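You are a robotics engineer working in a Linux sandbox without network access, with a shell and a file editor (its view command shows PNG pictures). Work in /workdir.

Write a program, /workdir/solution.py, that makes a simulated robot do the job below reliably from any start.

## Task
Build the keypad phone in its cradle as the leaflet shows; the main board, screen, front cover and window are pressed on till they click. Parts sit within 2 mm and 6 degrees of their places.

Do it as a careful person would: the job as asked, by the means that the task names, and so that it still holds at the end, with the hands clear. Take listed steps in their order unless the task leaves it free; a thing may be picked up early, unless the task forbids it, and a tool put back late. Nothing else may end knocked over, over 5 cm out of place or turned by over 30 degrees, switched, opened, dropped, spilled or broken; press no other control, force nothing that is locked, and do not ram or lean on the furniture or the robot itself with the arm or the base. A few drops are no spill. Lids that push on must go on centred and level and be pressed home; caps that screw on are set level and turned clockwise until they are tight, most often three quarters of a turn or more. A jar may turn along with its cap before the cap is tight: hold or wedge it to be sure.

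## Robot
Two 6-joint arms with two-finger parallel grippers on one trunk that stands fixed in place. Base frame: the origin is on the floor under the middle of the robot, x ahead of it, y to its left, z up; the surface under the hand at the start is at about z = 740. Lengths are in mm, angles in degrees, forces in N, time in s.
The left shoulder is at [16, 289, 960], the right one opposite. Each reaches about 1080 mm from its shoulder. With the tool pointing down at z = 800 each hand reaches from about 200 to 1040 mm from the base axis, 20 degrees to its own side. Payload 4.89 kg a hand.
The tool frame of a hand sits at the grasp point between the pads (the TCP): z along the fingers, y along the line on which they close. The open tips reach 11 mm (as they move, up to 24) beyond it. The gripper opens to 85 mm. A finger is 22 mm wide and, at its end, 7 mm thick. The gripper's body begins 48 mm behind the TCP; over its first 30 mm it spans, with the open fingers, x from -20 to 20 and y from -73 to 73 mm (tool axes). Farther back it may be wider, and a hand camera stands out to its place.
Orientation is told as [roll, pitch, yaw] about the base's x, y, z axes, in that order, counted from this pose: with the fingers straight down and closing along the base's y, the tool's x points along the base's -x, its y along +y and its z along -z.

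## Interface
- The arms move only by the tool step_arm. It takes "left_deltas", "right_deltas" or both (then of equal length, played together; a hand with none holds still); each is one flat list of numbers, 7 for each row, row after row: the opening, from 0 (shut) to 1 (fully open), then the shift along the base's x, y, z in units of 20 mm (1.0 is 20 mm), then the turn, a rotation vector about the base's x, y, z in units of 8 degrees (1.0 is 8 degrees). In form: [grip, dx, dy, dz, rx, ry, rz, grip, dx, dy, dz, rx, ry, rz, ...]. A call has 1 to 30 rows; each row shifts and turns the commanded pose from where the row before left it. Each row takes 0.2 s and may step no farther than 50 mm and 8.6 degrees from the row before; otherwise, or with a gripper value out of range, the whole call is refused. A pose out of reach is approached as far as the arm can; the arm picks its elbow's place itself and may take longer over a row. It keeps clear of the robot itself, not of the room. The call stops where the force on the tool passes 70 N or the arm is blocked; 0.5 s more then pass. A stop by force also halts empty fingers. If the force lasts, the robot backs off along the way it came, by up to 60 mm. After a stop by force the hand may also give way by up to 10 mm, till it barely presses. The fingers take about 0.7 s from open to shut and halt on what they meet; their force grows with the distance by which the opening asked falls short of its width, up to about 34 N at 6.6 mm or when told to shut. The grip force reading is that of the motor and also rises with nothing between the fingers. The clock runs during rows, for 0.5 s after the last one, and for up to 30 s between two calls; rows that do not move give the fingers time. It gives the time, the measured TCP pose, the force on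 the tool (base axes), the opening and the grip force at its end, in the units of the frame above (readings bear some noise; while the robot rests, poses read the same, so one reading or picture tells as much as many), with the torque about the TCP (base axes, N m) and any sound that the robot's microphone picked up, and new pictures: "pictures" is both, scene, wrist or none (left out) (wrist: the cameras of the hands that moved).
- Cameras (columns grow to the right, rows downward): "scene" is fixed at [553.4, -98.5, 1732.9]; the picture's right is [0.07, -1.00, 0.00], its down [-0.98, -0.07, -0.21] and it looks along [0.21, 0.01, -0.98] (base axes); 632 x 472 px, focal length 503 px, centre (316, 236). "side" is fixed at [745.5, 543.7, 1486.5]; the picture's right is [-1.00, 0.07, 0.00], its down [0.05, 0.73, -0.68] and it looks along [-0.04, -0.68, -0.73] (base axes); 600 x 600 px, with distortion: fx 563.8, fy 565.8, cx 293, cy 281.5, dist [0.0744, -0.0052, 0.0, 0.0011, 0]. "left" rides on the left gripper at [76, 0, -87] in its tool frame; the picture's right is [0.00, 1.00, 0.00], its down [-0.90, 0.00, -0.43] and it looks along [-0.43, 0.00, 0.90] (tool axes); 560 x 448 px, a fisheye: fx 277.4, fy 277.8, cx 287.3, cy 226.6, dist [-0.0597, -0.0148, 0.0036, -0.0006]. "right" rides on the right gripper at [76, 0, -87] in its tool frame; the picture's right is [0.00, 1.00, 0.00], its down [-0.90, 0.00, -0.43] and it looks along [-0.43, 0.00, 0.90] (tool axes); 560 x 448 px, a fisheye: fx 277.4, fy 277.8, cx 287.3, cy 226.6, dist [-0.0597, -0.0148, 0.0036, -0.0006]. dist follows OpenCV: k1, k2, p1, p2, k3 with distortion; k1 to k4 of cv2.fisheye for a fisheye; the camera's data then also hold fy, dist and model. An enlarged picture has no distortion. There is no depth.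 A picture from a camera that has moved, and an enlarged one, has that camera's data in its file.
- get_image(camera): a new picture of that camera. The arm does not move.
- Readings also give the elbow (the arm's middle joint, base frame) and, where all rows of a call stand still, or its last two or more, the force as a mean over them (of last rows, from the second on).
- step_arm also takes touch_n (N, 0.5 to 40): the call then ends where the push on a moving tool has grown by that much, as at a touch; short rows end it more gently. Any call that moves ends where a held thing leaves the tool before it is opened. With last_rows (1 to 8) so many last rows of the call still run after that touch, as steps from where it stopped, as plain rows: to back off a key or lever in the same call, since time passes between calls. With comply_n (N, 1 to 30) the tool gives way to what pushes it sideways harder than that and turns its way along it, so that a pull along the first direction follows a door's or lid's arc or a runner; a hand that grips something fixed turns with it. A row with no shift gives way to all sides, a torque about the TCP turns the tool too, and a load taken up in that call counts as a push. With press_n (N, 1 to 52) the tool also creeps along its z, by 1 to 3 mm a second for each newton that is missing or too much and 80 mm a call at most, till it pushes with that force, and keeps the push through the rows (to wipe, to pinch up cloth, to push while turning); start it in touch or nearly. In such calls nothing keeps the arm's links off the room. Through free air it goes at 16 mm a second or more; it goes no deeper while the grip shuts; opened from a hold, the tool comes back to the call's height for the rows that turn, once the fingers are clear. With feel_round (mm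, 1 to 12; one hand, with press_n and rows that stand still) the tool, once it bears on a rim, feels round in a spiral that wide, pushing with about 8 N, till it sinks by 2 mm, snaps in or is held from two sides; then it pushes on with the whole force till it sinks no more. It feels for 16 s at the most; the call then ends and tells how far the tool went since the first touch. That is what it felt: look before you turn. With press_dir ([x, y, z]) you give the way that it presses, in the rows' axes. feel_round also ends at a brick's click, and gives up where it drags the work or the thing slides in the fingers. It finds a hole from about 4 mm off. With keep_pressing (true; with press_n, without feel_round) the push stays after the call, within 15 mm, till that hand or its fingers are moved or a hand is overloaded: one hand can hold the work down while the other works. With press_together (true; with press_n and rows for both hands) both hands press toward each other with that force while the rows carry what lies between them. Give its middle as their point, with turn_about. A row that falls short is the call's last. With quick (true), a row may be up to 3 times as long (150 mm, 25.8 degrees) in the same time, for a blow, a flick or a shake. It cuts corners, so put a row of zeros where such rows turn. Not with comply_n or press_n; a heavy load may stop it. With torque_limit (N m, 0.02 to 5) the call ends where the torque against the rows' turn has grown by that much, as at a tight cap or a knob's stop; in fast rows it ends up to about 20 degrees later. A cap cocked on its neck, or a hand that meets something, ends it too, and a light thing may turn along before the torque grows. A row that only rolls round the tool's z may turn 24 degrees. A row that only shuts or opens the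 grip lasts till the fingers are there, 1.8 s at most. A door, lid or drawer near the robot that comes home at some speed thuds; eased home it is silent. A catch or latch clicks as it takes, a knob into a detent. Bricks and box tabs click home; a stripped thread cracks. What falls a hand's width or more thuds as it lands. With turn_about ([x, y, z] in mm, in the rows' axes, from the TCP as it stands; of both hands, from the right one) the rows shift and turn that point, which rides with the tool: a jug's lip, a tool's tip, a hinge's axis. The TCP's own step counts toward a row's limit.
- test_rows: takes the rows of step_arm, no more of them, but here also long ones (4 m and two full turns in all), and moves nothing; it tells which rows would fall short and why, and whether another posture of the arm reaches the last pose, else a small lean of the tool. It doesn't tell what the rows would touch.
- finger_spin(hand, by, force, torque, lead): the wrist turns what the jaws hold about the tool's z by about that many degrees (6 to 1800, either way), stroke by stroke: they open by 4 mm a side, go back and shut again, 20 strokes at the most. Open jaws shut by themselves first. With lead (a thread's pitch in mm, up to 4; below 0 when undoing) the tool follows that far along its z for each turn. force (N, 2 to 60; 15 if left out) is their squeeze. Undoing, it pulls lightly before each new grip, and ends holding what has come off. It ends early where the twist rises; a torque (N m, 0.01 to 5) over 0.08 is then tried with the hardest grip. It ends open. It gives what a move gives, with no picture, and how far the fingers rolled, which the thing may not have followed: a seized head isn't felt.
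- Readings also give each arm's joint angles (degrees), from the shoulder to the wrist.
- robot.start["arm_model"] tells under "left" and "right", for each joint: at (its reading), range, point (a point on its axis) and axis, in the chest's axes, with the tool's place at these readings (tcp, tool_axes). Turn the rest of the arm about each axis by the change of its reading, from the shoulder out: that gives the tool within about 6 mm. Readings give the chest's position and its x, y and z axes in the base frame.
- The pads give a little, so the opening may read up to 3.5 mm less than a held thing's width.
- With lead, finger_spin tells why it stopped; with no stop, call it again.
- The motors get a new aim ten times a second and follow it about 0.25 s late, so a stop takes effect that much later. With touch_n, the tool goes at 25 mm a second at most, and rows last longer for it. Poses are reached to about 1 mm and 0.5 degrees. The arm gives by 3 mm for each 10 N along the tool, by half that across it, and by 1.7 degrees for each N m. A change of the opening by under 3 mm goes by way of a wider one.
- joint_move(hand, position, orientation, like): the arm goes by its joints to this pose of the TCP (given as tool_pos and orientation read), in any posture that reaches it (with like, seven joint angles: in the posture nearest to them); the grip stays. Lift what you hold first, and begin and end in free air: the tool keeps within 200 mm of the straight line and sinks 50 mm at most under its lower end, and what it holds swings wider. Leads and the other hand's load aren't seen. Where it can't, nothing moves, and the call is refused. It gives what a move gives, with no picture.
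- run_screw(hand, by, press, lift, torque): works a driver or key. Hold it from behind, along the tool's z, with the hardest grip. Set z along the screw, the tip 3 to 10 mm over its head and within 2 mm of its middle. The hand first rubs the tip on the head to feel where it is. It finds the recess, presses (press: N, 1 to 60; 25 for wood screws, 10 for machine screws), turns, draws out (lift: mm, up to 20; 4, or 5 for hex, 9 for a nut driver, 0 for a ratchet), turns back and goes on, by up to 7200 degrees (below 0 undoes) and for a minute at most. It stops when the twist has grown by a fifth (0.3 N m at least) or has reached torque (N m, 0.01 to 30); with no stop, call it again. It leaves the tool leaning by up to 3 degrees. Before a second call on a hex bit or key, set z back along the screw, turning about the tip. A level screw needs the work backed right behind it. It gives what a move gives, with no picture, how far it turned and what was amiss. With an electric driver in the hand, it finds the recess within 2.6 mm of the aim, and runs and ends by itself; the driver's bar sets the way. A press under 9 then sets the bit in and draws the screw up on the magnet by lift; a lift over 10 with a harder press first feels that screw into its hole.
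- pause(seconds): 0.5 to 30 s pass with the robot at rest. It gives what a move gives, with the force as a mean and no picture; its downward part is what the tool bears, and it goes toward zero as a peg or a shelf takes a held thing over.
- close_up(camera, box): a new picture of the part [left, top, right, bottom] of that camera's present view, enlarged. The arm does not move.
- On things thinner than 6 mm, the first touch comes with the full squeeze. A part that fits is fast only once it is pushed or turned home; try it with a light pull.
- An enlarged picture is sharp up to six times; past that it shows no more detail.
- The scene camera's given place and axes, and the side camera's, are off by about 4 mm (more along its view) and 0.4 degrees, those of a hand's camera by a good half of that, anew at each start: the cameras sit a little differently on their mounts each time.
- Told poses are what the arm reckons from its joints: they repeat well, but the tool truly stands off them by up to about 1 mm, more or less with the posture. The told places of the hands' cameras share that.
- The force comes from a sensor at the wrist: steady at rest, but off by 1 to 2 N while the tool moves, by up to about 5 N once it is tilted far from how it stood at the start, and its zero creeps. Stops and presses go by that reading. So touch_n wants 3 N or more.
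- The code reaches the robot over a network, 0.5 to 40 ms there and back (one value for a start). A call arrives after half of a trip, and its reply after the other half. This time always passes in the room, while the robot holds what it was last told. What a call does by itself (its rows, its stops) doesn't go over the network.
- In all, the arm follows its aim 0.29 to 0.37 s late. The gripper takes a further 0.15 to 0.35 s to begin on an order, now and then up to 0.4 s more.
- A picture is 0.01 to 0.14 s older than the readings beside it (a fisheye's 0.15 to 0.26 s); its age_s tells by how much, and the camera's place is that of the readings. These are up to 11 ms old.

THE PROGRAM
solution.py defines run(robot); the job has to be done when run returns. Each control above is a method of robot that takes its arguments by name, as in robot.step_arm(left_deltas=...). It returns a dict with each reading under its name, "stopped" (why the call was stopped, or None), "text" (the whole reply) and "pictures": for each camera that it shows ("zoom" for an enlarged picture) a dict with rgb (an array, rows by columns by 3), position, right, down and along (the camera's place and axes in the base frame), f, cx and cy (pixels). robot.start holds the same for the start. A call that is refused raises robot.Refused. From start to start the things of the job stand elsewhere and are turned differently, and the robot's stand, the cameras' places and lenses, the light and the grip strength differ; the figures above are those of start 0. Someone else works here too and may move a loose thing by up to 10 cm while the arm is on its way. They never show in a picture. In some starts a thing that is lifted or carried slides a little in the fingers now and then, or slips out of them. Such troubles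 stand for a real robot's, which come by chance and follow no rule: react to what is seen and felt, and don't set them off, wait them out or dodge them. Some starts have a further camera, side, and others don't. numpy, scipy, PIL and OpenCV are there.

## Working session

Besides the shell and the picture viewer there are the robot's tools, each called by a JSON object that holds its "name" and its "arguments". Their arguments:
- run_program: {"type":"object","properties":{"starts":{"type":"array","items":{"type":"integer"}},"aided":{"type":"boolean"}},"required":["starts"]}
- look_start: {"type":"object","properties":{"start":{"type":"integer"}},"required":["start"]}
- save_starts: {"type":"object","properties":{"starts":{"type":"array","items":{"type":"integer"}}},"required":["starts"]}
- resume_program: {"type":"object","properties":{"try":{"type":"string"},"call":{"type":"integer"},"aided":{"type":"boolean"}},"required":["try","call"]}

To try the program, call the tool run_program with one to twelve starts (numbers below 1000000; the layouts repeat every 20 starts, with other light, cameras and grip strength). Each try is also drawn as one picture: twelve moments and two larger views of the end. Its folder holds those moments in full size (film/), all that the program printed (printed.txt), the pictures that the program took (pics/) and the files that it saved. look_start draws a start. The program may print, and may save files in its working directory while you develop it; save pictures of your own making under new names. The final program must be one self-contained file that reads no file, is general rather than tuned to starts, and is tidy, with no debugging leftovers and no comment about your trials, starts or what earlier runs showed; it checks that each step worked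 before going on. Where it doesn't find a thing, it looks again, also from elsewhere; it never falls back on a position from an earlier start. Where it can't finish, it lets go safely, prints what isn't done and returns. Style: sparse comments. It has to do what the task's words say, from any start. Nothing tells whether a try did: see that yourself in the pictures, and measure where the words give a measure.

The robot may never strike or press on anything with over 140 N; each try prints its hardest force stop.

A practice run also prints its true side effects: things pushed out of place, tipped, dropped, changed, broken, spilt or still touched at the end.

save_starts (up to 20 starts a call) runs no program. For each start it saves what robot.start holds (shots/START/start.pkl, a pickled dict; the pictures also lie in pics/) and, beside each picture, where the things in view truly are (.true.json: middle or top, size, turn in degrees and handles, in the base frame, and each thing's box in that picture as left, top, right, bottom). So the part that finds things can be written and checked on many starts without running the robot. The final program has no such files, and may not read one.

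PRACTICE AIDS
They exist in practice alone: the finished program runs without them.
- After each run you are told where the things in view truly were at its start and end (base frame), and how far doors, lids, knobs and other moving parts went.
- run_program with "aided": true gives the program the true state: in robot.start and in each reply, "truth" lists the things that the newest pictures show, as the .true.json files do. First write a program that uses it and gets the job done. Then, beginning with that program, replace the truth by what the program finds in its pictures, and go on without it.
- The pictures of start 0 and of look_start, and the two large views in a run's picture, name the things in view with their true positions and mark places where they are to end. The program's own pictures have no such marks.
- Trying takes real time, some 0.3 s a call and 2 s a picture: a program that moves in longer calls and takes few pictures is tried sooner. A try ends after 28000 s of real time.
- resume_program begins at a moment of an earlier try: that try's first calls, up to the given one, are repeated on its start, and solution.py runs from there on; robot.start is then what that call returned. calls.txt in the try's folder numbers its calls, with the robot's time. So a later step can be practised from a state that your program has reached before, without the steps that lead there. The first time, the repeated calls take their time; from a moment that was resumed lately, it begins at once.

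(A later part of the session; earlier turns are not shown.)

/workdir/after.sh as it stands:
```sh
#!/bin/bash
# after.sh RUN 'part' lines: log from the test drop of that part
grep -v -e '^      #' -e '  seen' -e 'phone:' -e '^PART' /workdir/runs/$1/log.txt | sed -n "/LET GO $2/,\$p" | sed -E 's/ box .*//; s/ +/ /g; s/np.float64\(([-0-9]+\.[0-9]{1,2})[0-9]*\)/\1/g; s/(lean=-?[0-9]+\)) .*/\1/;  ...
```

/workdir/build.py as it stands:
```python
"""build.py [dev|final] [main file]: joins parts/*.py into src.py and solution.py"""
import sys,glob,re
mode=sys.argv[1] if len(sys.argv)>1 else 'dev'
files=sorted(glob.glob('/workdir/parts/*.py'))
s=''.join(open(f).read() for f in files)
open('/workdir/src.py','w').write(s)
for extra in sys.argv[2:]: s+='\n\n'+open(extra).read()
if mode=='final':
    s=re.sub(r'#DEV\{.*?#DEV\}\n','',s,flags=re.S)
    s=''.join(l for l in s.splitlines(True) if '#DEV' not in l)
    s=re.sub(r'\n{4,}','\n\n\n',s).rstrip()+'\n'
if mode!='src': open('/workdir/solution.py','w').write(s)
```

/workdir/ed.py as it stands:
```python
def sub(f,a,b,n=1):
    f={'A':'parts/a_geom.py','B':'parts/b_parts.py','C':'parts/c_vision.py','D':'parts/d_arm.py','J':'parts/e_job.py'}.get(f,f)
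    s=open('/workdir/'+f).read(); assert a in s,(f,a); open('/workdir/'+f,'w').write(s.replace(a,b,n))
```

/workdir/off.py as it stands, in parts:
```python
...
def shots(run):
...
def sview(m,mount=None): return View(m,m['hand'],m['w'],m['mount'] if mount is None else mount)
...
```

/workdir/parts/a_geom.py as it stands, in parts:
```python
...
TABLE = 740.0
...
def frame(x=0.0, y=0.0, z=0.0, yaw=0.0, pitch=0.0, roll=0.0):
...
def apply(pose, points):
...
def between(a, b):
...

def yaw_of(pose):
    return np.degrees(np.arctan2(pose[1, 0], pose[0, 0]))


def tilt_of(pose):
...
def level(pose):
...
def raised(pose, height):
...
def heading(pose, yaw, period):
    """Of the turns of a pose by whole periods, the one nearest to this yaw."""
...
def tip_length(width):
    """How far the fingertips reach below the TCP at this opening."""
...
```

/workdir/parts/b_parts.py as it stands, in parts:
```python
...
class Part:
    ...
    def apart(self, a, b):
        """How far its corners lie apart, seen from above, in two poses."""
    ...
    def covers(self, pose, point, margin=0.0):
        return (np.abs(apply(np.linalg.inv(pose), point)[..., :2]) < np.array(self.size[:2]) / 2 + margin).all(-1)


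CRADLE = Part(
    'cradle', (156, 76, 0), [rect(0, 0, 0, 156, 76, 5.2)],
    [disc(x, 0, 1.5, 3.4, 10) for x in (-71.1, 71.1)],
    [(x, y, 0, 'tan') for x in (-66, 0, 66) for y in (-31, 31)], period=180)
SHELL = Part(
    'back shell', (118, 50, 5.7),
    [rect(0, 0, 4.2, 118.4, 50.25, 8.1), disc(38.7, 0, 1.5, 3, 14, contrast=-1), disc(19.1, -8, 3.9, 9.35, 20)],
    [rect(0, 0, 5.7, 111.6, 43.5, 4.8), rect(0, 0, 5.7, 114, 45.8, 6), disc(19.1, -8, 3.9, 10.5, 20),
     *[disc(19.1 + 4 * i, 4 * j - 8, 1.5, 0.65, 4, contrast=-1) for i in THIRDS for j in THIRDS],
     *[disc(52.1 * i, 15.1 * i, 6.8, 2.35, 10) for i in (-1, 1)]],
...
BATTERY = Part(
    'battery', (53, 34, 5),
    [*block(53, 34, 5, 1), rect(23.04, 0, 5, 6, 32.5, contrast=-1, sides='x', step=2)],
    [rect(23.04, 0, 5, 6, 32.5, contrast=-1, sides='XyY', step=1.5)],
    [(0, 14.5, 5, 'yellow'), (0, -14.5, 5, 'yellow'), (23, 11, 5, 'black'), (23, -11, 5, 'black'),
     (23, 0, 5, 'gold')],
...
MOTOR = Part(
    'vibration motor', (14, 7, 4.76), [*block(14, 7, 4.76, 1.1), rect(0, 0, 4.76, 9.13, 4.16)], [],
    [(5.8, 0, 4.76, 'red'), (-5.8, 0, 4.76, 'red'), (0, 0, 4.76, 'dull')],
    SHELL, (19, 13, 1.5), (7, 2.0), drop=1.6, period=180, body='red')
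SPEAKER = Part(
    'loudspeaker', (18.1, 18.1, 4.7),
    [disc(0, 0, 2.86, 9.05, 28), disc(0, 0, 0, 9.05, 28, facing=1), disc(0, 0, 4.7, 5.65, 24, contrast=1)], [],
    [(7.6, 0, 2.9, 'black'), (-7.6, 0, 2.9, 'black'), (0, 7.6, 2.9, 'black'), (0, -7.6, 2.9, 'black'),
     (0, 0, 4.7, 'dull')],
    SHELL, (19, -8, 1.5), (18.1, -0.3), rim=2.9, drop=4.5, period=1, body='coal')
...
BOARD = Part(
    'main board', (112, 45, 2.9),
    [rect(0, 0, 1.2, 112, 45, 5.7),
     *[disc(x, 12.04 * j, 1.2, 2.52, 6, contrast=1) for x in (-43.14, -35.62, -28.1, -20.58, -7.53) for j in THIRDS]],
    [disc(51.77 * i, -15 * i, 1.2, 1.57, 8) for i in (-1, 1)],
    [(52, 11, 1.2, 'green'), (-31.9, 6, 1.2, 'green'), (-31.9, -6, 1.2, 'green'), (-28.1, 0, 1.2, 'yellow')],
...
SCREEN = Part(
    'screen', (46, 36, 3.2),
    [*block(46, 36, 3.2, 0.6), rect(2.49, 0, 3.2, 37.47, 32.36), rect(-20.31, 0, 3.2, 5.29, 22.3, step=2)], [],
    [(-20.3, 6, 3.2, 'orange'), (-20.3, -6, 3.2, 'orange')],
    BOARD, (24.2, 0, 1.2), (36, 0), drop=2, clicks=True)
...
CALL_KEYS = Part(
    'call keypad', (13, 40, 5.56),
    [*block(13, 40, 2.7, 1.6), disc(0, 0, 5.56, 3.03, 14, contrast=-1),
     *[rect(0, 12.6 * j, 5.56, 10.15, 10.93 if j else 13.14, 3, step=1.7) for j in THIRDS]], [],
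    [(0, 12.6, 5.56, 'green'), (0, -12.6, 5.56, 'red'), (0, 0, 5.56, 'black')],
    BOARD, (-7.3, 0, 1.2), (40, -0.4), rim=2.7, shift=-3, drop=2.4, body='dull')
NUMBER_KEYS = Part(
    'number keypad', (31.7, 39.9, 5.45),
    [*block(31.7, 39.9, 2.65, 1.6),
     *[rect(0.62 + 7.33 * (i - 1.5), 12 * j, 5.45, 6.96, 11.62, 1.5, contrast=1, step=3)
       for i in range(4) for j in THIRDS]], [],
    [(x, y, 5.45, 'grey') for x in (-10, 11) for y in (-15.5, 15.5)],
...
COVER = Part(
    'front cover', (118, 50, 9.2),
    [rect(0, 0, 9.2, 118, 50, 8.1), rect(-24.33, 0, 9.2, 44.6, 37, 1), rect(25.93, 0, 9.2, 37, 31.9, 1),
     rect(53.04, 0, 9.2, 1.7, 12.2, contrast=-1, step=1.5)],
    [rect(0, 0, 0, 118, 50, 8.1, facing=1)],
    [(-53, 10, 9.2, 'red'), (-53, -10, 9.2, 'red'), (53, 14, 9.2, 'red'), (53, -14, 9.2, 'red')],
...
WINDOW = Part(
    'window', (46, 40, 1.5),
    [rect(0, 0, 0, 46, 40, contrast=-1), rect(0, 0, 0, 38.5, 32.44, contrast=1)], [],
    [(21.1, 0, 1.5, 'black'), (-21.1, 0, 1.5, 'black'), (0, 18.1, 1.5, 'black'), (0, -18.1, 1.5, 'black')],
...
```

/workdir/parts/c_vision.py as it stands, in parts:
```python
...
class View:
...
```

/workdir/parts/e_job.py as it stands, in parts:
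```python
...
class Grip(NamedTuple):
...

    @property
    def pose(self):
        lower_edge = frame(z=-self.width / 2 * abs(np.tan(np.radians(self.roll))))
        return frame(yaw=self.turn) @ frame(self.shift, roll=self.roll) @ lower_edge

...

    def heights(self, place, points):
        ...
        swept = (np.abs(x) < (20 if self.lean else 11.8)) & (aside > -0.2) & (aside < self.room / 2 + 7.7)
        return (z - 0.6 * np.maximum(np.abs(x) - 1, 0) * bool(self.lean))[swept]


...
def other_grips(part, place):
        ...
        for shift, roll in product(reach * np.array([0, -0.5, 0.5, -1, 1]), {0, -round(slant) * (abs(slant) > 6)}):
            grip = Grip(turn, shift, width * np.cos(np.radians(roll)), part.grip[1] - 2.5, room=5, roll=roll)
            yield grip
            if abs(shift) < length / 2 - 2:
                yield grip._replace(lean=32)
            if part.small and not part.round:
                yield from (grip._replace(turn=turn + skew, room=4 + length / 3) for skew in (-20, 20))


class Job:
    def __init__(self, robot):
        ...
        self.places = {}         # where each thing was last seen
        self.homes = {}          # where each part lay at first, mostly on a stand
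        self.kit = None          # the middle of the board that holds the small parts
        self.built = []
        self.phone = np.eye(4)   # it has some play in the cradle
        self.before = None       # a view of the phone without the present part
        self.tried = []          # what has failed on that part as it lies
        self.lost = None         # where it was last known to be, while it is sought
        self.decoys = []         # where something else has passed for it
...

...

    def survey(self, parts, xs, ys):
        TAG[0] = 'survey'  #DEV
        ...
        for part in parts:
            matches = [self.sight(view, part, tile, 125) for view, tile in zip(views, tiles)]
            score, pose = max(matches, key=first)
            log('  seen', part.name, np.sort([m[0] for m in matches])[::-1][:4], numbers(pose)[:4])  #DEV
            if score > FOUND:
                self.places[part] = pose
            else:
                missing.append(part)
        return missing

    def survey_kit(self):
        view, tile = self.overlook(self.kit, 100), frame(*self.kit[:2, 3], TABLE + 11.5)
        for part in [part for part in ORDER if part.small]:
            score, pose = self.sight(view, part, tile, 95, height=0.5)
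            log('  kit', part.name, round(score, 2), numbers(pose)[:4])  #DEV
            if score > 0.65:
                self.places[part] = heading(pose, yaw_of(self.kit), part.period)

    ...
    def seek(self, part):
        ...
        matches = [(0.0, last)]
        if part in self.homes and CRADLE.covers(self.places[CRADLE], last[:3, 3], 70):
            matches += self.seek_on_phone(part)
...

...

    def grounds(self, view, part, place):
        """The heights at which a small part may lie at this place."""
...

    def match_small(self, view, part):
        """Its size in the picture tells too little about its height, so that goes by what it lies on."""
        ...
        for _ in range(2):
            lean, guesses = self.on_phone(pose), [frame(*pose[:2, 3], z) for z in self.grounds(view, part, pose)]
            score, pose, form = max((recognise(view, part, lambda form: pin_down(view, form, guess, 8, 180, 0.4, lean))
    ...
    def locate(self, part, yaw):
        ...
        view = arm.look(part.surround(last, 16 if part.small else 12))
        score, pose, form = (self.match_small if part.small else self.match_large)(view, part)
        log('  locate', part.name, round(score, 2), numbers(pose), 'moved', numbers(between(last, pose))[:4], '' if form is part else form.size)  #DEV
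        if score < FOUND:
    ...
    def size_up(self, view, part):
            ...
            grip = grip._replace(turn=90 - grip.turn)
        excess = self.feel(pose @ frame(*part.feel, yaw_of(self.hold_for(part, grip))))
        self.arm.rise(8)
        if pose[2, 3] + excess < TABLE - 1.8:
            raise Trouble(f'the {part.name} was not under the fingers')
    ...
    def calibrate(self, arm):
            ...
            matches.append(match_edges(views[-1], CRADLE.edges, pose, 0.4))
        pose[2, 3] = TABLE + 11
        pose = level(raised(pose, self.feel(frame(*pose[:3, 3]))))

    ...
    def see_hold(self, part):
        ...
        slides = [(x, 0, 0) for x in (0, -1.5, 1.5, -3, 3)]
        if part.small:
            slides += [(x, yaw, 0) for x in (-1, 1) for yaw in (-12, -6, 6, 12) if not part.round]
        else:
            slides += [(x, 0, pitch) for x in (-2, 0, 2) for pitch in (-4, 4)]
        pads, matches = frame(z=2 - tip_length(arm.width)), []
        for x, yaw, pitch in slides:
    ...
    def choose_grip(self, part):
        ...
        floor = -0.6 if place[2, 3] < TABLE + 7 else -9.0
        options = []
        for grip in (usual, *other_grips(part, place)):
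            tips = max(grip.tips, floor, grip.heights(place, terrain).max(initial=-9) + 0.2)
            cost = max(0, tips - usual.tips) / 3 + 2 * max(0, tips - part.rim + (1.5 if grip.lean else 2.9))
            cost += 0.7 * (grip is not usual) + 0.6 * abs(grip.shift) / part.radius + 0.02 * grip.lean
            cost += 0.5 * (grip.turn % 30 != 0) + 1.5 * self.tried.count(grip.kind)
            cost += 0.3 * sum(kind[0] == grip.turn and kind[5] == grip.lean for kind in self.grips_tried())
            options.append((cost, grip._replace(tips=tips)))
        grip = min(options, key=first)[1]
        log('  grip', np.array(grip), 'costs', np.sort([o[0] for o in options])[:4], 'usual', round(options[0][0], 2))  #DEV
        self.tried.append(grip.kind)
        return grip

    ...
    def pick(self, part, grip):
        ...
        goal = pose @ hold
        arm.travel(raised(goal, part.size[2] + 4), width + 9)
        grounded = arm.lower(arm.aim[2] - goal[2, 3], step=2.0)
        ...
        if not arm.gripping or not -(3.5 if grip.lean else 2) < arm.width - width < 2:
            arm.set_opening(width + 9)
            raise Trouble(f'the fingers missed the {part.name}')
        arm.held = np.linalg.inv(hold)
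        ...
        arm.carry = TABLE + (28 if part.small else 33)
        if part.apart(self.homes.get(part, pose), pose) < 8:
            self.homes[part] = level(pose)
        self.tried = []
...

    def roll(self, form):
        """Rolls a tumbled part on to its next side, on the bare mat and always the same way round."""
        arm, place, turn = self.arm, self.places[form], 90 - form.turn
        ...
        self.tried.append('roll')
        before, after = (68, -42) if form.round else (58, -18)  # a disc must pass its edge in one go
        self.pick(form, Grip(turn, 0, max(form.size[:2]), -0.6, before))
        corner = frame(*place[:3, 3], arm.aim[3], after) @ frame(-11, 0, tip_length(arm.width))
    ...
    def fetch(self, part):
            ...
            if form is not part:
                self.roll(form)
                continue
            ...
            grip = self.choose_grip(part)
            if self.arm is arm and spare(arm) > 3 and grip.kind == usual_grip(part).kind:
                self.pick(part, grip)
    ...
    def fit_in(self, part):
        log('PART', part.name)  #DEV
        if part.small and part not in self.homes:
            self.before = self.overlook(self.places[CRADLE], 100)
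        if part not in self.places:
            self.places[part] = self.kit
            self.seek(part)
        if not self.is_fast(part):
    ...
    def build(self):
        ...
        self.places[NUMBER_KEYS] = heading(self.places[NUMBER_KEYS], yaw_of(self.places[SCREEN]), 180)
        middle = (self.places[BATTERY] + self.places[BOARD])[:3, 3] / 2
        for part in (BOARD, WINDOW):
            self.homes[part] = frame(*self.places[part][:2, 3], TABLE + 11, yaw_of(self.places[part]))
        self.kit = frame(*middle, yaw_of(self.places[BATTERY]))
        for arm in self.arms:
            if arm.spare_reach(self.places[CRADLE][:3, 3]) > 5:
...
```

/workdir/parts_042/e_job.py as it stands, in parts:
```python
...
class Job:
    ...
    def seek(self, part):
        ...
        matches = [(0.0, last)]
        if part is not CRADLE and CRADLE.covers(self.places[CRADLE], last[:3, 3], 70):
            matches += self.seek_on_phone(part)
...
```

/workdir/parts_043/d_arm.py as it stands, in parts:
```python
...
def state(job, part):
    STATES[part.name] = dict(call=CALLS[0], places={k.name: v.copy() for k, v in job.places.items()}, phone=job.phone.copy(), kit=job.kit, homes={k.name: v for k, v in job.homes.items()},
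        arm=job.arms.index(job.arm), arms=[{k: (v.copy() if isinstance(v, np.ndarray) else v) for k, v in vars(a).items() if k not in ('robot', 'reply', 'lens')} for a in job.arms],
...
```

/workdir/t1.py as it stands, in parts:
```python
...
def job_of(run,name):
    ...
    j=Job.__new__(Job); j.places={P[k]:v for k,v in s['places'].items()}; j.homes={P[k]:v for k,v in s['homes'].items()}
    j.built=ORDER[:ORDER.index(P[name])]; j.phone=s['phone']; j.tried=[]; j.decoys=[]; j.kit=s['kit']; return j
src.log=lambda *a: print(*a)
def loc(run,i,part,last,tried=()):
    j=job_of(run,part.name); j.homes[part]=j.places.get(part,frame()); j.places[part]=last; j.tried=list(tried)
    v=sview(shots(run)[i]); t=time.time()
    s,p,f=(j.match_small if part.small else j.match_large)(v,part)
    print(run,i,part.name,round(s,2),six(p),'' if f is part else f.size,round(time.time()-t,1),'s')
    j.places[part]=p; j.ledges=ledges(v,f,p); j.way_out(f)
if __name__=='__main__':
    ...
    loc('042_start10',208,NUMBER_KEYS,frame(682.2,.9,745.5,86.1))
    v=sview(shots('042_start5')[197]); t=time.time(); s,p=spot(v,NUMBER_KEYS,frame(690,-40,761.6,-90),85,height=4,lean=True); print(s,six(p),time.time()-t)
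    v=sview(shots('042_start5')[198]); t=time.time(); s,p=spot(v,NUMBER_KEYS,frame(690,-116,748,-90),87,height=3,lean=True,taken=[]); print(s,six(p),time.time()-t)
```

```bash
cd /workdir && python3 - <<'E'
from ed import sub
sub('J',"""            cost += 0.5 * (grip.turn % 30 != 0) + 1.5 * self.tried.count(grip.kind)
            cost += 0.3 * sum(kind[0] == grip.turn and kind[5] == grip.lean for kind in self.grips_tried())
""","""            cost += 0.5 * (grip.turn % 30 != 0) + sum(grip.likeness(old) for old in self.tried if type(old) is Grip)
""")
sub('J',"        self.tried.append(grip.kind)\n","        self.tried.append(grip)\n")
sub('J',"""    @property
    def kind(self):
        return self._replace(tips=0)
""","""    def likeness(self, other):
        return 0.6 * (self.turn == other.turn) + 0.5 * (self.lean == other.lean) + 0.5 * (self.shift == other.shift)
""")
sub('J',"grip.kind == usual_grip(part).kind:","grip == usual_grip(part)._replace(tips=grip.tips):")
sub('J',"""        self.homes = {}          # where each part lay at first, mostly on a stand
        self.kit = None          # the middle of the board that holds the small parts
""","""        self.homes = {}          # the stands on which the parts came
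""")
sub('J',"""        view, tile = self.overlook(self.kit, 100), frame(*self.kit[:2, 3], TABLE + 11.5)
        for part in [part for part in ORDER if part.small]:
            score, pose = self.sight(view, part, tile, 95, height=0.5)
""","""        tray = self.trays()[0][0]
        view, tile = self.overlook(tray, 100), frame(*tray[:2, 3], TABLE + STAND_TOP + 0.5)
        for part in [part for part in ORDER if part.small]:
            score, pose = self.sight(view, part, tile, 95, height=0.5)
""")
sub('J',"self.places[part] = heading(pose, yaw_of(self.kit), part.period)","self.places[part] = self.homes[part] = heading(pose, yaw_of(tray), part.period)")
sub('J',"if part in self.homes and CRADLE.covers(","if part is not CRADLE and CRADLE.covers(")
s=open('parts/e_job.py').read()
a=s.index('    def grounds('); b=s.index('    def match_small(')
s=s[:a]+'''    def grounds(self, part, place):
        """The heights at which a small part may lie at this place."""
        top, point = self.places[CRADLE][2, 3], place[:3, 3]
        mat = top - STAND_TOP
        if self.on_phone(place):
            return top + part.place[2, 3] + np.array([1, 4.5])
        if CRADLE.covers(self.places[CRADLE], point):
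            return top, top + 3
        if any(other.covers(pose, point) for other, pose in self.others(part).items()):
            return top - 5, top + 2
        if part in self.homes and np.linalg.norm((point - self.homes[part][:3, 3])[:2]) < 4:
            return top,
        if part not in self.homes or any(other.covers(home, point) for other, home in self.homes.items()):
            return top, mat + TRAY_TOP
        return mat + TRAY_TOP * any(inside(pose, size, point) for pose, size in self.trays()),

'''+s[b:]
open('parts/e_job.py','w').write(s)
sub('J',"self.grounds(view, part, pose)","self.grounds(part, pose)")
sub('B',"""        return (np.abs(apply(np.linalg.inv(pose), point)[..., :2]) < np.array(self.size[:2]) / 2 + margin).all(-1)""",
"""        return inside(pose, np.add(self.size[:2], 2 * margin), point)""")
sub('A','''def yaw_of(pose):''','''def inside(pose, size, points):
    """Whether the points lie over or under a rectangle at this pose."""
    return (2 * np.abs(apply(np.linalg.inv(pose), points)[..., :2]) < size).all(-1)


def yaw_of(pose):''')
sub('J',"""        score, pose = max(matches, key=first)
        if part is NUMBER_KEYS and tilt_of(pose) < 3:  # its two ends differ only from close by
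            turned = pin_down(view, part, pose @ frame(yaw=180), 4, 4, 4.0)
            score, pose = turned if turned[0] > score + 0.04 else (score, pose)
        return score, pose, part
""","""        score, pose = max(matches, key=first)
        if part is NUMBER_KEYS and tilt_of(pose) < 3:  # its two ends differ only from close by
            turned = pin_down(view, part, pose @ frame(yaw=180), 4, 4, 4.0)
            return turned if turned[0] > score + 0.04 else (score, pose)
        return score, pose
""")
sub('J',"""        score, pose, form = (self.match_small if part.small else self.match_large)(view, part)
""","""        if part.small:
            score, pose, form = self.match_small(view, part)
        else:
            score, pose, form = recognise(view, part, lambda form: self.match_large(view, form))
""")
sub('J',"""        excess = self.feel(pose @ frame(*part.feel, yaw_of(self.hold_for(part, grip))))
        self.arm.rise(8)
""","""        tips, terrain = level(pose @ frame(*part.feel, yaw_of(self.hold_for(part, grip)))), self.terrain(part)
        if part.small and (terrain[inside(tips, (24, 17), terrain), 2] > tips[2, 3] + 0.5).any():
            log('  not felt')  #DEV
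            return
        excess = self.feel(tips)
        self.arm.rise(8)
""")
sub('J',"""\"\"\"Finds a part's height by touch, and with that its exact place.\"\"\"""","""\"\"\"Finds a part's height by touch, unless something higher is beside it, and with that its exact place.\"\"\"""")
sub('J',"arm.travel(raised(goal, part.size[2] + 4), width + 9)","arm.travel(raised(goal, part.size[2] + 4), width + grip.room)")
sub('J',"""            arm.set_opening(width + 9)
""","""            arm.set_opening(width + grip.room)
""")
sub('J',"""        if part.apart(self.homes.get(part, pose), pose) < 8:
""","""        if part in self.homes and part.apart(self.homes[part], pose) < 8 and pose[2, 3] > TABLE + 8:
""")
sub('J',"""    def roll(self, form):
""","""    def roll(self, part, form):
""")
sub('J',"""        before, after = (68, -42) if form.round else (58, -18)  # a disc must pass its edge in one go
        self.pick(form, Grip(turn, 0, max(form.size[:2]), -0.6, before))""",
"""        before, after = (58, -18) if len(part.tumbled) > 1 else (68, -42)  # a flat part passes its edge in one go
        self.pick(form, Grip(turn, 0, max(form.size[:2]), -0.6, lean=before))""")
sub('J',"self.roll(form)","self.roll(part, form)")
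sub('J',"""        if part.small and part not in self.homes:
""","""        if part.small and self.before is None:
""")
sub('J',"self.places[part] = self.kit\n","self.places[part] = self.trays()[0][0]\n")
sub('J',"""            self.tried = []
            self.persist(self.fit_in, part)""","""            self.tried, self.before = [], None
            self.persist(self.fit_in, part)""")
sub('J',"""        middle = (self.places[BATTERY] + self.places[BOARD])[:3, 3] / 2
        for part in (BOARD, WINDOW):
            self.homes[part] = frame(*self.places[part][:2, 3], TABLE + 11, yaw_of(self.places[part]))
        self.kit = frame(*middle, yaw_of(self.places[BATTERY]))
""","""        for part in (BATTERY, BOARD, SCREEN, CALL_KEYS, NUMBER_KEYS, WINDOW):
            self.homes[part] = frame(*self.places[part][:2, 3], TABLE + STAND_TOP, yaw_of(self.places[part]))
""")
sub('J',"pose[2, 3] = TABLE + 11\n","pose[2, 3] = TABLE + STAND_TOP\n")
sub('J',"""            matches = [self.sight(view, part, tile, 125) for view, tile in zip(views, tiles)]
            score, pose = max(matches, key=first)
""","""            matches = [self.sight(view, part, tile, 125) for view, tile in zip(views, tiles)]
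            score, pose = max(((score * self.at_hand(pose), pose) for score, pose in matches), key=first)
""")
sub('J',"""    def survey(self, parts, xs, ys):""","""    def at_hand(self, place):
        \"\"\"What lies far from the cradle belongs to other jobs.\"\"\"
        return np.linalg.norm((place - self.places.get(CRADLE, place))[:2, 3]) < 500

    def survey(self, parts, xs, ys):""")
sub('D'," kit=job.kit,","")
E
cat resume.py; sed -n '/def pick/,/def release/p' parts/e_job.py
```

```text
"""resume.py RUN 'part name' [n parts] [call] [body file]: builds a solution.py that goes on from that try's state"""
import sys,glob,pickle,base64,subprocess,textwrap
d=glob.glob('/workdir/runs/%s*'%sys.argv[1])[0]
S=pickle.load(open(d+'/states.pkl','rb')); name=[k for k in S if sys.argv[2] in k][0]; s=S[name]
n=int(sys.argv[3]) if len(sys.argv)>3 else 99
mid=len(sys.argv)>4 and int(sys.argv[4])
if mid: s['call']=mid
body=open(sys.argv[5]).read() if len(sys.argv)>5 else 'job.assemble(ORDER[k:k + %d])'%n
open('/workdir/x_tmp.py','w').write('''
def run(robot):
    import base64
    s = pickle.loads(base64.b64decode(%r))
    P = {p.name: p for p in ORDER + [CRADLE]}
    job = Job.__new__(Job)
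    job.arms = []
    CALLS[0] = s['call']
    for v, lens in zip(s['arms'], s['lens']):
        a = Arm.__new__(Arm); vars(a).update(v); a.robot = robot; a.lens = dict(lens, rgb=np.zeros((448, 560, 3))); a.reply = robot.start; a.sounds = ''; a.carry = 770
        job.arms.append(a)
    job.arm = job.arms[s['arm']]
    job.places = {P[k]: v for k, v in s['places'].items()}
    job.phone = s.get('phone', np.eye(4)); job.before = None
    job.kit = s['kit']; job.tried = []; job.lost = None; job.decoys = []; job.clearing = frame(); job.homes = {P[k]: v for k, v in s.get('homes', {}).items()}
    part = P[%r]; k = ORDER.index(part); job.built = ORDER[:k]
    if %r:
        reply = robot.pause(seconds=0.5); CALLS[0] += 1
        for a in job.arms:
            a.read(reply); a.aim = a.measured.copy(); a.opening = a.width; a.parked = a.measured[2] > 950
        job.arm = min(job.arms, key=lambda a: a.measured[2])
    try:
%s
    except Trouble as t:
        print(t)
    finally:
        dump()
    for arm in job.arms:
        arm.park()
'''%(base64.b64encode(pickle.dumps(s)),name,bool(mid),textwrap.indent(body,' '*8)))
subprocess.run(['python3','build.py','dev','x_tmp.py'])
print(d.split('/')[-1],'call',s['call'],name)
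    def pick(self, part, grip):
        arm, pose, width = self.arm, self.places[part], grip.width
        hold = self.hold_for(part, grip)
        goal = pose @ hold
        arm.travel(raised(goal, part.size[2] + 4), width + grip.room)
        grounded = arm.lower(arm.aim[2] - goal[2, 3], step=2.0)
        if not grounded:
            arm.settle(goal, (2, 2, 0.25, 2, 2, 2))
        elif arm.measured[2] - goal[2, 3] + grip.tips > part.rim:
            raise Trouble(f'the fingers met something by the {part.name}')
        pose, share = fit(arm.look(part.surround(pose, 4)), part.edges, pose, part.flat)
        held = between(arm.pose, pose)
        log('  open fingers', round(share, 2), numbers(held), 'grounded' * grounded)  #DEV
        if share < (0.45 if part.small else 0.2):
            raise Trouble(f'the {part.name} is not between the fingers')
        arm.set_opening(max(width - (5 if grounded else 3.5), 0.2))
        if not arm.gripping or not -(3.5 if grip.lean else 2) < arm.width - width < 2:
            arm.set_opening(width + grip.room)
            raise Trouble(f'the fingers missed the {part.name}')
        arm.held = np.linalg.inv(hold)
        arm.held[:3, 3] = held[0, 3], 0, held[2, 3]
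        arm.carry = TABLE + (28 if part.small else 33)
        if part in self.homes and part.apart(self.homes[part], pose) < 8 and pose[2, 3] > TABLE + 8:
            self.homes[part] = level(pose)
        self.tried = []
        arm.rise(12)

    def release(self):
```

```bash
cd /workdir && python3 - <<'E'
from ed import sub
sub('J',"""        held = between(arm.pose, pose)
        log('  open fingers'""","""        upright = grip.pose @ np.linalg.inv(grip._replace(roll=0).pose)
        held = between(arm.pose, pose @ upright)
        log('  open fingers'""")
sub('J',"        arm.held = np.linalg.inv(hold)\n","        arm.held = between(hold, upright)\n")
sub('J',"part.grip[1] - 2.5, room=5, roll=roll)","part.grip[1] - 2.5, room=6, roll=roll)")
sub('resume.py',"job.kit = s['kit']; ","")
sub('resume.py',"""    part = P[%r];""","""    for p, v in job.places.items():
        if p not in (SHELL, COVER, CRADLE) and p not in job.homes: job.homes[p] = frame(*v[:2, 3], 751, yaw_of(v))
    for p in (SHELL, COVER): job.homes.pop(p, None)
    part = P[%r];""")
sub('t1.py',"j.kit=s['kit']; return j","""
    for p,v in j.places.items():
        if p not in (SHELL,COVER,CRADLE) and p not in j.homes: j.homes[p]=frame(*v[:2,3],751,yaw_of(v))
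    for p in (SHELL,COVER): j.homes.pop(p,None)
    return j""")
sub('t1.py',"j.homes[part]=j.places.get(part,frame()); ","")
sub('t1.py',"s,p,f=(j.match_small if part.small else j.match_large)(v,part)","s,p,f=j.match_small(v,part) if part.small else recognise(v,part,lambda f: j.match_large(v,f))")
sub('t1.py',"j.places[part]=p; j.ledges=ledges(v,f,p); j.way_out(f)","j.places[part]=p; t=time.time(); [j.choose_grip(f) for _ in range(2)]; print('   ',round(time.time()-t,2),'s')")
s=open('t1.py').read(); s=s[:s.index("    v=sview(shots('042_start5')[197])")]+"""    loc('043_start14',96,BOARD,frame(688.1,113.7,747.8,-90.2,-1,18.9))
    loc('043_start5',68,SPEAKER,frame(679.9,31.1,751.5,-90))
    loc('043_start2',69,MOTOR,frame(626.9,-82.4,754.7,-105.9))
    loc('043_start2',49,MOTOR,frame(619.74,183.89,751.36,70.88))
"""
open('t1.py','w').write(s.replace(",'x')",")"))
E
cat > redo.py <<'E'
"""redo.py RUN_startN 'part' [n more parts]: resumes right after that part's test drop"""
import sys,re,pickle,base64,subprocess
run,name=sys.argv[1:3]; L=open(f'/workdir/runs/{run}/log.txt').read().split('\n')
k=[i for i,l in enumerate(L) if l.startswith('  LET GO') and name in l][0]
j=max(i for i in range(k) if L[i].startswith('      #')); call=int(re.match(r' *#(\d+)',L[j])[1])
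p=[i for i,l in enumerate(L) if l.startswith('PART') and name in l][0]
pic=int([re.search(r'picture (\d+)',l)[1] for l in L[p:] if '[picture' in l][0])
m=pickle.load(open(f'/workdir/runs/{run}/shots.pkl','rb'))[pic]
open('/workdir/x_body.txt','w').write('''m = pickle.loads(base64.b64decode(%r)); m['rgb'] = cv2.imdecode(m['png'], 1)
if part.small: job.before = View(m, m['hand'], m['w'], m['mount'])
log('PART', part.name); log('  LET GO', part.name)
job.places[part] = frame(*job.arm.measured[:2], 765, yaw_of(job.places[CRADLE]))
job.arm.back_off(15); job.seek(part); job.persist(job.fit_in, part); job.built.append(part)
for arm in job.arms: arm.sounds = ''
job.assemble(ORDER[k + 1:k + 1 + %s])
'''%(base64.b64encode(pickle.dumps(m)),sys.argv[3] if len(sys.argv)>3 else 0))
subprocess.run(['python3','resume.py',run,name,'1',str(call),'x_body.txt'])
E
python3 build.py src && python3 t1.py 2>&1 | cut -c1-150
```

```text
039_start41 24 back shell 0.79 [698.39 -79.06 750.76 -65.97  -6.56  12.98]  1.9 s
  grip [ 0.   0.  50.   1.3  9.   0.   0. ] costs [0.   0.7  0.93 0.93] usual 0.0
  grip [ 0.   0.  50.   1.3  9.   0.   0. ] costs [1.6  2.03 2.03 2.17] usual 1.6
    0.03 s
039_start2 24 back shell 0.78 [593.63 -46.83 749.83 -76.61  -3.97  15.8 ]  1.7 s
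  grip [ 0.   0.  50.   1.3  9.   0.   0. ] costs [0.   0.7  0.93 0.93] usual 0.0
  grip [ 0.   0.  50.   1.3  9.   0.   0. ] costs [1.6  2.03 2.03 2.17] usual 1.6
    0.03 s
039_start2 24 back shell 0.78 [593.63 -46.83 749.83 -76.61  -3.97  15.8 ]  1.8 s
  grip [ 0.   0.  50.   1.3  9.   0.   0. ] costs [0.   0.7  0.93 0.93] usual 0.0
  grip [ 0.   0.  50.   1.3  9.   0.   0. ] costs [1.6  2.03 2.03 2.17] usual 1.6
    0.03 s
042_start12 134 main board 0.8 [736.59 103.42 746.69 -92.58  -0.65  17.8 ]  0.9 s
  grip [ 0.   47.   45.    1.29  6.   32.    0.  ] costs [6.49 7.33 7.61 8.92] usual 10.87
  grip [ 0.   47.   45.    1.29  6.   32.    0.  ] costs [ 8.09  8.43  8.71 10.02] usual 11.47
    0.03 s
039_start41 85 torch lamp 0.88 [ 737.69 -126.81  757.12  -89.98   -3.48  -12.95]  0.3 s
  grip [ 0.    0.   12.67 -0.16  6.   32.   13.  ] costs [1.34 1.34 1.38 1.83] usual 5.63
  grip [ 90.   -13.5    6.1    0.94   6.     0.     0.  ] costs [1.83 2.04 2.07 2.25] usual 6.13
    0.04 s
039_start2 122 camera 0.86 [653.13 -75.52 754.15  -7.68   0.    -0.  ] (11, 11, 5) 4.5 s
  grip [90.    0.   11.    3.36  6.   32.    0.  ] costs [1.93 2.96 4.98 5.6 ] usual 6.38
  grip [90.    0.   11.    3.36  6.   32.    0.  ] costs [3.53 3.96 5.96 6.08] usual 6.88
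    0.03 s
040_start7 3 loudspeaker 0.77 [689.32  25.5  741.44  -1.     0.     0.  ] (18.1, 18.1, 4.7) 0.2 s
  grip [90.   0.  18.1 -0.6  6.   0.   0. ] costs [0.7  0.88 0.88 1.05] usual 2.44
  grip [120.    -3.75  18.1   -0.6    6.     0.     0.  ] costs [1.38 1.52 1.52 1.52] usual 3.44
    0.05 s
042_start5 148 earpiece 0.76 [648.68  91.15 744.78  24.86   0.     0.  ] (5.67, 14.1, 2.75) 1.2 s
  grip [90.    0.    5.67 -0.3   9.    0.    0.  ] costs [0.   0.7  0.7  1.09] usual 0.0
  grip [ 0.   -4.92 14.1  -0.6   6.    0.    0.  ] costs [1.59 1.59 1.6  1.7 ] usual 1.6
    0.05 s
042_start5 151 earpiece 0.57 [ 540.73 -137.56  744.8    81.64    0.     -0.  ] (2.75, 14.1, 5.67) 1.1 s
  grip [90.    0.    2.75  2.27  9.    0.    0.  ] costs [0.   0.7  0.7  1.05] usual 0.0
  grip [ 0.   -4.19 14.1  -0.23  6.    0.    0.  ] costs [1.55 1.55 1.6  1.7 ] usual 1.6
    0.03 s
042_start10 82 torch lamp 0.73 [695.03  76.54 757.51   6.96  -0.     0.  ] (4.7, 13, 6.1) 6.0 s
  grip [90.   0.   4.7  2.7  9.   0.   0. ] costs [0.   0.7  0.7  1.11] usual 0.0
  grip [90.   0.   4.7  2.7  9.   0.   0. ] costs [1.6  1.61 1.61 1.7 ] usual 1.6
    0.03 s
042_start10 136 microphone 0.95 [684.04 190.21 744.16  89.13   0.    -0.  ]  0.4 s
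  grip [ 0.    0.   12.    6.93  6.   32.    0.  ] costs [14.48 15.93 17.39 18.09] usual 17.39
  grip [ 0.    0.   12.    6.93  6.   32.    0.  ] costs [16.08 16.93 17.89 18.59] usual 17.89
    0.03 s
042_start10 170 earpiece 0.92 [692.19 237.58 744.18  44.25  -0.     0.  ]  0.4 s
  grip [90.    0.    5.67  0.89  6.   32.    0.  ] costs [1.67 1.68 1.75 1.81] usual 3.08
  grip [70.   -7.03  5.67 -0.6   8.7   0.    0.  ] costs [1.75 2.31 2.41 2.68] usual 3.08
    0.05 s
042_start2 88 torch lamp 0.71 [637.05 -50.08 757.91  86.68  32.83   0.  ] (4.7, 13, 6.1) 6.1 s
  grip [ 90.     0.     3.94   1.47   6.     0.   -33.  ] costs [0.7  1.29 1.29 1.34] usual 15.07
  grip [ 0.    0.   13.    1.71  6.   32.    0.  ] costs [1.84 2.01 2.29 2.29] usual 16.67
    0.04 s
042_start10 208 number keypad 0.91 [682.4    2.92 746.07 -93.62  -0.    -0.  ]  0.1 s
  grip [ 0.   0.  39.9 -0.4  9.   0.   0. ] costs [0.   0.7  0.79 0.79] usual 0.0
  grip [ 0.   0.  39.9 -0.4  9.   0.   0. ] costs [1.6  1.89 1.89 1.98] usual 1.6
    0.03 s
043_start14 96 main board 0.79 [688.69 113.82 746.63 -89.71   0.01  18.95]  1.8 s
  grip [  0.   -47.    42.55   0.12   6.    32.   -19.  ] costs [ 3.76  5.93 10.61 10.93] usual 13.27
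  grip [  0.   -47.    42.55   0.12   6.    32.   -19.  ] costs [ 5.36  7.03 11.71 12.03] usual 13.87
    0.04 s
043_start5 68 loudspeaker 0.62 [678.14  30.52 754.85  -0.5   -0.    -0.  ]  0.3 s
  grip [90.    7.5  18.1  -2.73  6.    0.    0.  ] costs [1.05 1.34 1.52 1.52] usual 10.29
  grip [60.    3.75 18.1  -0.44  6.   32.    0.  ] costs [1.52 1.52 1.53 1.76] usual 10.79
    0.04 s
043_start2 69 vibration motor 0.84 [627.59 -83.15 754.14  75.3    1.19 -19.93] (14, 7, 4.76) 5.2 s
  grip [ 0.    0.    6.58  4.57  6.   32.   20.  ] costs [5.02 7.56 7.66 7.92] usual 14.77
  grip [ 0.    0.    6.58  4.57  6.   32.   20.  ] costs [6.62 7.56 8.52 8.71] usual 15.87
    0.04 s
043_start2 49 vibration motor 0.98 [620.39 184.12 751.57  70.71   0.    -0.  ]  0.2 s
  grip [0. 0. 7. 2. 9. 0. 0.] costs [0.28 0.7  0.7  1.1 ] usual 0.28
  grip [90.   -5.25 14.   -0.5   6.    0.    0.  ] costs [1.6  1.6  1.7  1.84] usual 1.88
    0.03 s
```

```bash
cd /workdir && python3 - <<'E'
from ed import sub
sub('J',"""        if part not in self.homes or any(other.covers(home, point) for other, home in self.homes.items()):
            return top, mat + TRAY_TOP
        return mat + TRAY_TOP * any(inside(pose, size, point) for pose, size in self.trays()),
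""","""        floor = top - STAND_TOP + TRAY_TOP * any(inside(pose, size, point) for pose, size in self.trays())
        by_stand = part not in self.homes or any(other.covers(home, point) for other, home in self.homes.items())
        return (top, floor) if by_stand else (floor,)
""")
sub('J',"        mat = top - STAND_TOP\n","")
sub('J',"""        return (z - 0.6 * np.maximum(np.abs(x) - 1, 0) * bool(self.lean))[swept]""",
"""        slope = np.where(x * self.lean > 0, 1.5, 0.6 * bool(self.lean))
        return (z - slope * np.maximum(np.abs(x) - 1, 0))[swept]""")
sub('J',"                yield grip._replace(lean=32)\n","                yield from (grip._replace(lean=lean) for lean in (-32, 32))\n")
sub('J',"""            cost += 0.7 * (grip is not usual) + 0.6 * abs(grip.shift) / part.radius + 0.02 * grip.lean
            cost += 0.5 * (grip.turn % 30 != 0) + sum(grip.likeness(old) for old in self.tried if type(old) is Grip)
""","""            cost += sum(grip.likeness(old) for old in self.tried if isinstance(old, Grip))
            if grip is not usual:
                cost += 0.7 + 0.6 * abs(grip.shift) / part.radius + 0.5 * (grip.turn % 30 != 0) + 0.02 * abs(grip.lean)
                cost += 0.4 * max(0, self.arm.strain(place @ self.hold_for(part, grip)) - 0.5)
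""")
sub('J',"""        options = []
        for half in (0, 180):
            for lean in (grip.lean, -grip.lean if grip.lean < 35 else grip.lean):
                hold = grip.pose @ frame(0, 0, grip.tips, half, lean) @ frame(-11 * np.sign(lean), 0, tip_length(grip.width))
                options.append((self.arm.strain(self.places[part] @ hold) + half / 180 * np.sign(part.seat[0]), hold))
""","""        options = []
        for half in (0, 180):
            lean = -grip.lean if half and grip.lean < 45 else grip.lean  # a deep lean must lift the camera
            corner = grip.pose @ frame(0, 0, grip.tips, half, lean)
            hold = corner @ frame(-11 * np.sign(lean), 0, tip_length(grip.width))
            options.append((self.arm.strain(self.places[part] @ hold) + half / 180 * np.sign(part.seat[0]), hold))
""")
sub('t1.py',"    return j","""    j.arms=[]
    for v in s['arms']:
        a=Arm.__new__(Arm); vars(a).update(v); j.arms.append(a)
    j.arm=j.arms[s['arm']]
    return j""")
sub('t1.py',"j.places[part]=last;","j.places[part]=last; j.arm=j.nearest_arm(last[:3,3]);")
E
python3 build.py src && python3 t1.py 2>&1 | cut -c1-150 | grep -A2 -e board -e micro -e earp -e camera -e motor
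```

```text
042_start12 134 main board 0.8 [736.59 103.42 746.69 -92.58  -0.65  17.8 ]  1.0 s
  grip [  0.   -47.    42.8   -0.28   6.    32.   -18.  ] costs [3.15 6.49 6.49 7.33] usual 10.87
  grip [  0.   -47.    42.8   -0.28   6.    32.   -18.  ] costs [4.75 7.09 7.59 7.93] usual 11.47
--
039_start2 122 camera 0.86 [653.13 -75.52 754.15  -7.68   0.    -0.  ] (11, 11, 5) 4.5 s
  grip [ 90.     0.    11.     3.36   6.   -32.     0.  ] costs [1.93 2.55 2.96 3.62] usual 6.38
  grip [ 90.     0.    11.     3.36   6.   -32.     0.  ] costs [3.53 3.65 3.96 4.12] usual 6.88
--
042_start5 148 earpiece 0.83 [649.69  91.3  741.07  25.28   0.     0.  ] (5.67, 14.1, 2.75) 1.2 s
  grip [90.    0.    5.67 -0.3   9.    0.    0.  ] costs [0.   0.7  0.7  1.09] usual 0.0
  grip [ 0.   -4.92 14.1  -0.6   6.    0.    0.  ] costs [1.59 1.59 1.6  1.7 ] usual 1.6
--
042_start5 151 earpiece 0.65 [ 540.23 -139.86  741.09   81.8     0.     -0.  ] (5.67, 14.1, 2.75) 1.2 s
  grip [90.    0.    5.67 -0.3   9.    0.    0.  ] costs [0.   0.7  0.7  1.09] usual 0.0
  grip [ 0.   -4.92 14.1  -0.6   6.    0.    0.  ] costs [1.59 1.59 1.6  1.7 ] usual 1.6
--
042_start10 136 microphone 0.97 [684.85 190.23 740.57  89.85  -0.    -0.  ]  0.4 s
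  grip [  0.     0.    12.     9.28   6.   -32.     0.  ] costs [20.3  22.57 24.32 25.12] usual 25.78
  grip [  0.     0.    12.     9.28   6.   -32.     0.  ] costs [21.9  23.67 24.82 26.12] usual 26.28
--
042_start10 170 earpiece 0.93 [692.89 238.07 740.6   44.35   0.    -0.  ]  0.4 s
  grip [ 90.   -14.05   5.67  -0.6    6.     0.     0.  ] costs [1.81 2.34 8.73 9.4 ] usual 10.86
  grip [ 70.   -14.05   5.67  -0.6    8.7    0.     0.  ] costs [3.34 3.41 9.33 9.4 ] usual 11.36
--
043_start14 96 main board 0.79 [688.69 113.82 746.63 -89.71   0.01  18.95]  1.6 s
  grip [  0.   -47.    42.55   0.12   6.   -32.   -19.  ] costs [ 3.76  4.16  5.93 10.61] usual 13.27
  grip [  0.   -47.    42.55   0.12   6.    32.   -19.  ] costs [ 5.26  5.36  7.03 11.21] usual 13.87
--
043_start2 69 vibration motor 0.84 [627.59 -83.15 754.14  75.3    1.19 -19.93] (14, 7, 4.76) 5.9 s
  grip [  0.     0.     6.58   4.57   6.   -32.    20.  ] costs [5.02 5.75 7.56 7.66] usual 14.77
  grip [  0.     0.     6.58   4.57   6.   -32.    20.  ] costs [6.62 6.85 7.56 8.52] usual 15.87
--
043_start2 49 vibration motor 0.98 [620.39 184.12 751.57  70.71   0.    -0.  ]  0.2 s
  grip [0. 0. 7. 2. 9. 0. 0.] costs [0.28 0.7  0.7  1.1 ] usual 0.28
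  grip [90.   -5.25 14.   -0.5   6.    0.    0.  ] costs [1.6  1.6  1.7  1.84] usual 1.88
```

```bash
cd /workdir && python3 - <<'E'
from ed import sub
sub('J',"reach = length / 2 + 7 if length < 16","reach = max(10.3, length / 2 + 7) if length < 16")
E
python3 build.py src && python3 t1.py 2>&1 | cut -c1-150 | grep -A2 -e micro; python3 redo.py 043_start14 'main board'
```

```text
042_start10 136 microphone 0.97 [684.85 190.23 740.57  89.85  -0.    -0.  ]  0.4 s
  grip [ 0.  10.3 12.  -0.6  6.   0.   0. ] costs [ 1.65 20.3  22.57 24.32] usual 25.78
  grip [ 0.  10.3 12.  -0.6  6.   0.   0. ] costs [ 3.25 20.9  23.17 24.32] usual 26.28
043_start14 call 366 main board
```

{"name": "resume_program", "arguments": {"try": "043_start14", "call": 366, "aided": true}}

```text
start 14: the program ran to its end; ended at 817 s after 58 calls; force stops 0; side effects: none; picture: runs/044_start14/film.png
truly, at the start (base frame, mm): back shell middle [620.0, 37.0, 745.0], turned 90.0 degrees; slim battery middle [783.0, 351.0, 754.0], turned -60.0 degrees; round loudspeaker middle [712.0, 355.0, 754.0], turned -60.0 degrees; vibration motor middle [731.0, 322.0, 754.0], turned -60.0 degrees; square camera middle [751.0, 287.0, 754.0], turned -60.0 degrees; torch lamp middle [669.0, 330.0, 754.0], turned -60.0 degrees; earpiece middle [688.0, 297.0, 753.0], turned -60.0 degrees; microphone middle [707.0, 262.0, 753.0], turned -60.0 degrees; number keypad middle [751.0, -126.0, 754.0], turned -96.0 degrees; call keypad middle [817.0, -212.0, 754.0], turned -96.0 degrees; main board middle [633.0, 266.0, 752.0], turned -60.0 degrees; small screen middle [825.0, -142.0, 753.0], turned -96.0 degrees; front cover middle [662.0, -172.0, 749.0], turned 60.0 degrees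; screen window middle [744.0, -194.0, 752.0], turned -96.0 degrees; fascia parts board middle [737.0, -161.0, 745.0], turned -96.0 degrees; small parts board middle [707.0, 308.0, 745.0], turned -60.0 degrees
truly, at the end (base frame, mm): back shell middle [740.0, 59.0, 757.0], turned -90.0 degrees; slim battery middle [741.0, 82.0, 756.0], turned -90.0 degrees; round loudspeaker middle [733.0, 40.0, 756.0], turned -59.0 degrees; vibration motor middle [754.0, 40.0, 756.0], turned 90.0 degrees; square camera middle [741.0, 21.0, 756.0], turned -90.0 degrees; torch lamp middle [741.0, 9.0, 756.0], turned -91.0 degrees; earpiece middle [688.0, 297.0, 753.0], turned -60.0 degrees; microphone middle [707.0, 262.0, 753.0], turned -60.0 degrees; number keypad middle [751.0, -126.0, 754.0], turned -96.0 degrees; call keypad middle [817.0, -212.0, 754.0], turned -96.0 degrees; main board middle [741.0, 59.0, 761.0], turned -90.0 degrees; small screen middle [825.0, -142.0, 753.0], turned -96.0 degrees; front cover middle [662.0, -172.0, 749.0], turned 60.0 degrees; screen window middle [744.0, -194.0, 752.0], turned -96.0 degrees; button cap middle [638.0, 515.0, 756.0], turned -90.0 degrees; charge display middle [705.0, 485.0, 754.0], turned -90.0 degrees
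```

```bash
cd /workdir; ./after.sh 044_start14 'main board' 24; python3 redo.py 043_start12 'main board'
```

```text
 LET GO main board <0>
 changes [([739.9 , 60.2, 760.0])]
 seek main board 0.7 [688.8 114. 746.1 -89.6 0.4 18.9] 2 <1>
 locate main board 0.7 [688.3 113.9 747.0 -89.8 0.7 19.4] 
 felt 1.3 pose [688.4 114.0 748.4 -89.6 0.6 19.4] 0.78
 grip [ 0 -47. 42.5 -1.8 6. 0 -19. ] costs [1.6 2.2 2.5 6. ] usual 10.23 <2>
 open fingers 0.5 [ 45.7 0.6 -19.6 0.5 -0.0 0.1]  <3>
 locate main board 0.9 [633.4 266.4 751.0 -58.5 0 0. ] 
 felt -0.5 pose [633.4 266.4 750.5 -58.5 0 0. ] 0.88
 grip [ 0 0. 45. -3.2 9. 0 0. ] costs [0. 0.7 0.9 0.9] usual 0.0 <4>
 open fingers 0.8 [ -0.3 -0.1 -18.2 0.1 -0.1 -0.2 ]  <5>
 in hand 0.6 [-0.2 0 -0.5 -0.1 -0.9 0.4] w 44.8 8.4 <6> <7>
 in hand 0.7 [-0.1 0.2 -0.5 0.2 0.9 1.6] w 44.8 8.4 <8>
 in hand 0.8 [ 0.0 -0.0 -0.0 -0.0 0.6 2.1] w 44.8 8.9
 DOWN main board False [ 0.2 -0.2 2.1 0.1 -0.3 0.5] F [-0.6 1. 1. ] <9>
 INSPECT main board 0.7 0.9 [ 0.1 -0.3 -0.0]
 HEARD snap 421
 TAP main board 0.5 True
 press 8 0.2 [-2.7 2. 7.8] True
043_start12 call 494 main board
```

```bash
cd /workdir && python3 - <<'E'
from ed import sub
sub('J',"tips, terrain = level(pose @ frame(*part.feel, yaw_of(self.hold_for(part, grip)))), self.terrain(part)","tips, terrain = pose @ frame(*part.feel, yaw_of(self.hold_for(part, grip))), self.terrain(part)")
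E
python3 redo.py 043_start12 'main board'
```

```text
043_start12 call 494 main board
```

{"name": "resume_program", "arguments": {"try": "043_start12", "call": 494, "aided": true}}

```text
start 12: the program ran to its end; ended at 1065 s after 46 calls; force stops 0; side effects: none; picture: runs/045_start12/film.png
truly, at the start (base frame, mm): back shell middle [885.0, 53.0, 745.0], turned -135.0 degrees; slim battery middle [780.0, 253.0, 754.0], turned -88.0 degrees; round loudspeaker middle [718.0, 288.0, 754.0], turned -88.0 degrees; vibration motor middle [720.0, 250.0, 754.0], turned -88.0 degrees; square camera middle [722.0, 210.0, 754.0], turned -88.0 degrees; torch lamp middle [668.0, 286.0, 754.0], turned -88.0 degrees; earpiece middle [670.0, 248.0, 753.0], turned -88.0 degrees; microphone middle [672.0, 208.0, 753.0], turned -88.0 degrees; number keypad middle [839.0, -106.0, 754.0], turned -83.0 degrees; call keypad middle [922.0, -175.0, 754.0], turned -83.0 degrees; main board middle [607.0, 245.0, 752.0], turned -88.0 degrees; small screen middle [914.0, -105.0, 753.0], turned -83.0 degrees; front cover middle [761.0, -151.0, 749.0], turned -83.0 degrees; screen window middle [847.0, -173.0, 752.0], turned -83.0 degrees; small parts board middle [692.0, 249.0, 745.0], turned -88.0 degrees; button cap middle [688.0, 515.0, 756.0], turned -90.0 degrees
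truly, at the end (base frame, mm): back shell middle [791.0, 59.0, 757.0], turned -90.0 degrees; slim battery middle [790.0, 81.0, 756.0], turned -90.0 degrees; round loudspeaker middle [783.0, 40.0, 756.0], turned -81.0 degrees; vibration motor middle [804.0, 40.0, 756.0], turned -90.0 degrees; square camera middle [791.0, 21.0, 756.0], turned -90.0 degrees; torch lamp middle [790.0, 9.0, 756.0], turned -90.0 degrees; earpiece middle [670.0, 248.0, 753.0], turned -88.0 degrees; microphone middle [672.0, 208.0, 753.0], turned -88.0 degrees; number keypad middle [839.0, -106.0, 754.0], turned -83.0 degrees; call keypad middle [922.0, -175.0, 754.0], turned -83.0 degrees; main board middle [791.0, 59.0, 761.0], turned -90.0 degrees; small screen middle [914.0, -105.0, 753.0], turned -83.0 degrees; front cover middle [761.0, -151.0, 749.0], turned -83.0 degrees; screen window middle [847.0, -173.0, 752.0], turned -83.0 degrees; button cap middle [688.0, 515.0, 756.0], turned -90.0 degrees; charge display middle [755.0, 485.0, 754.0], turned -90.0 degrees
```

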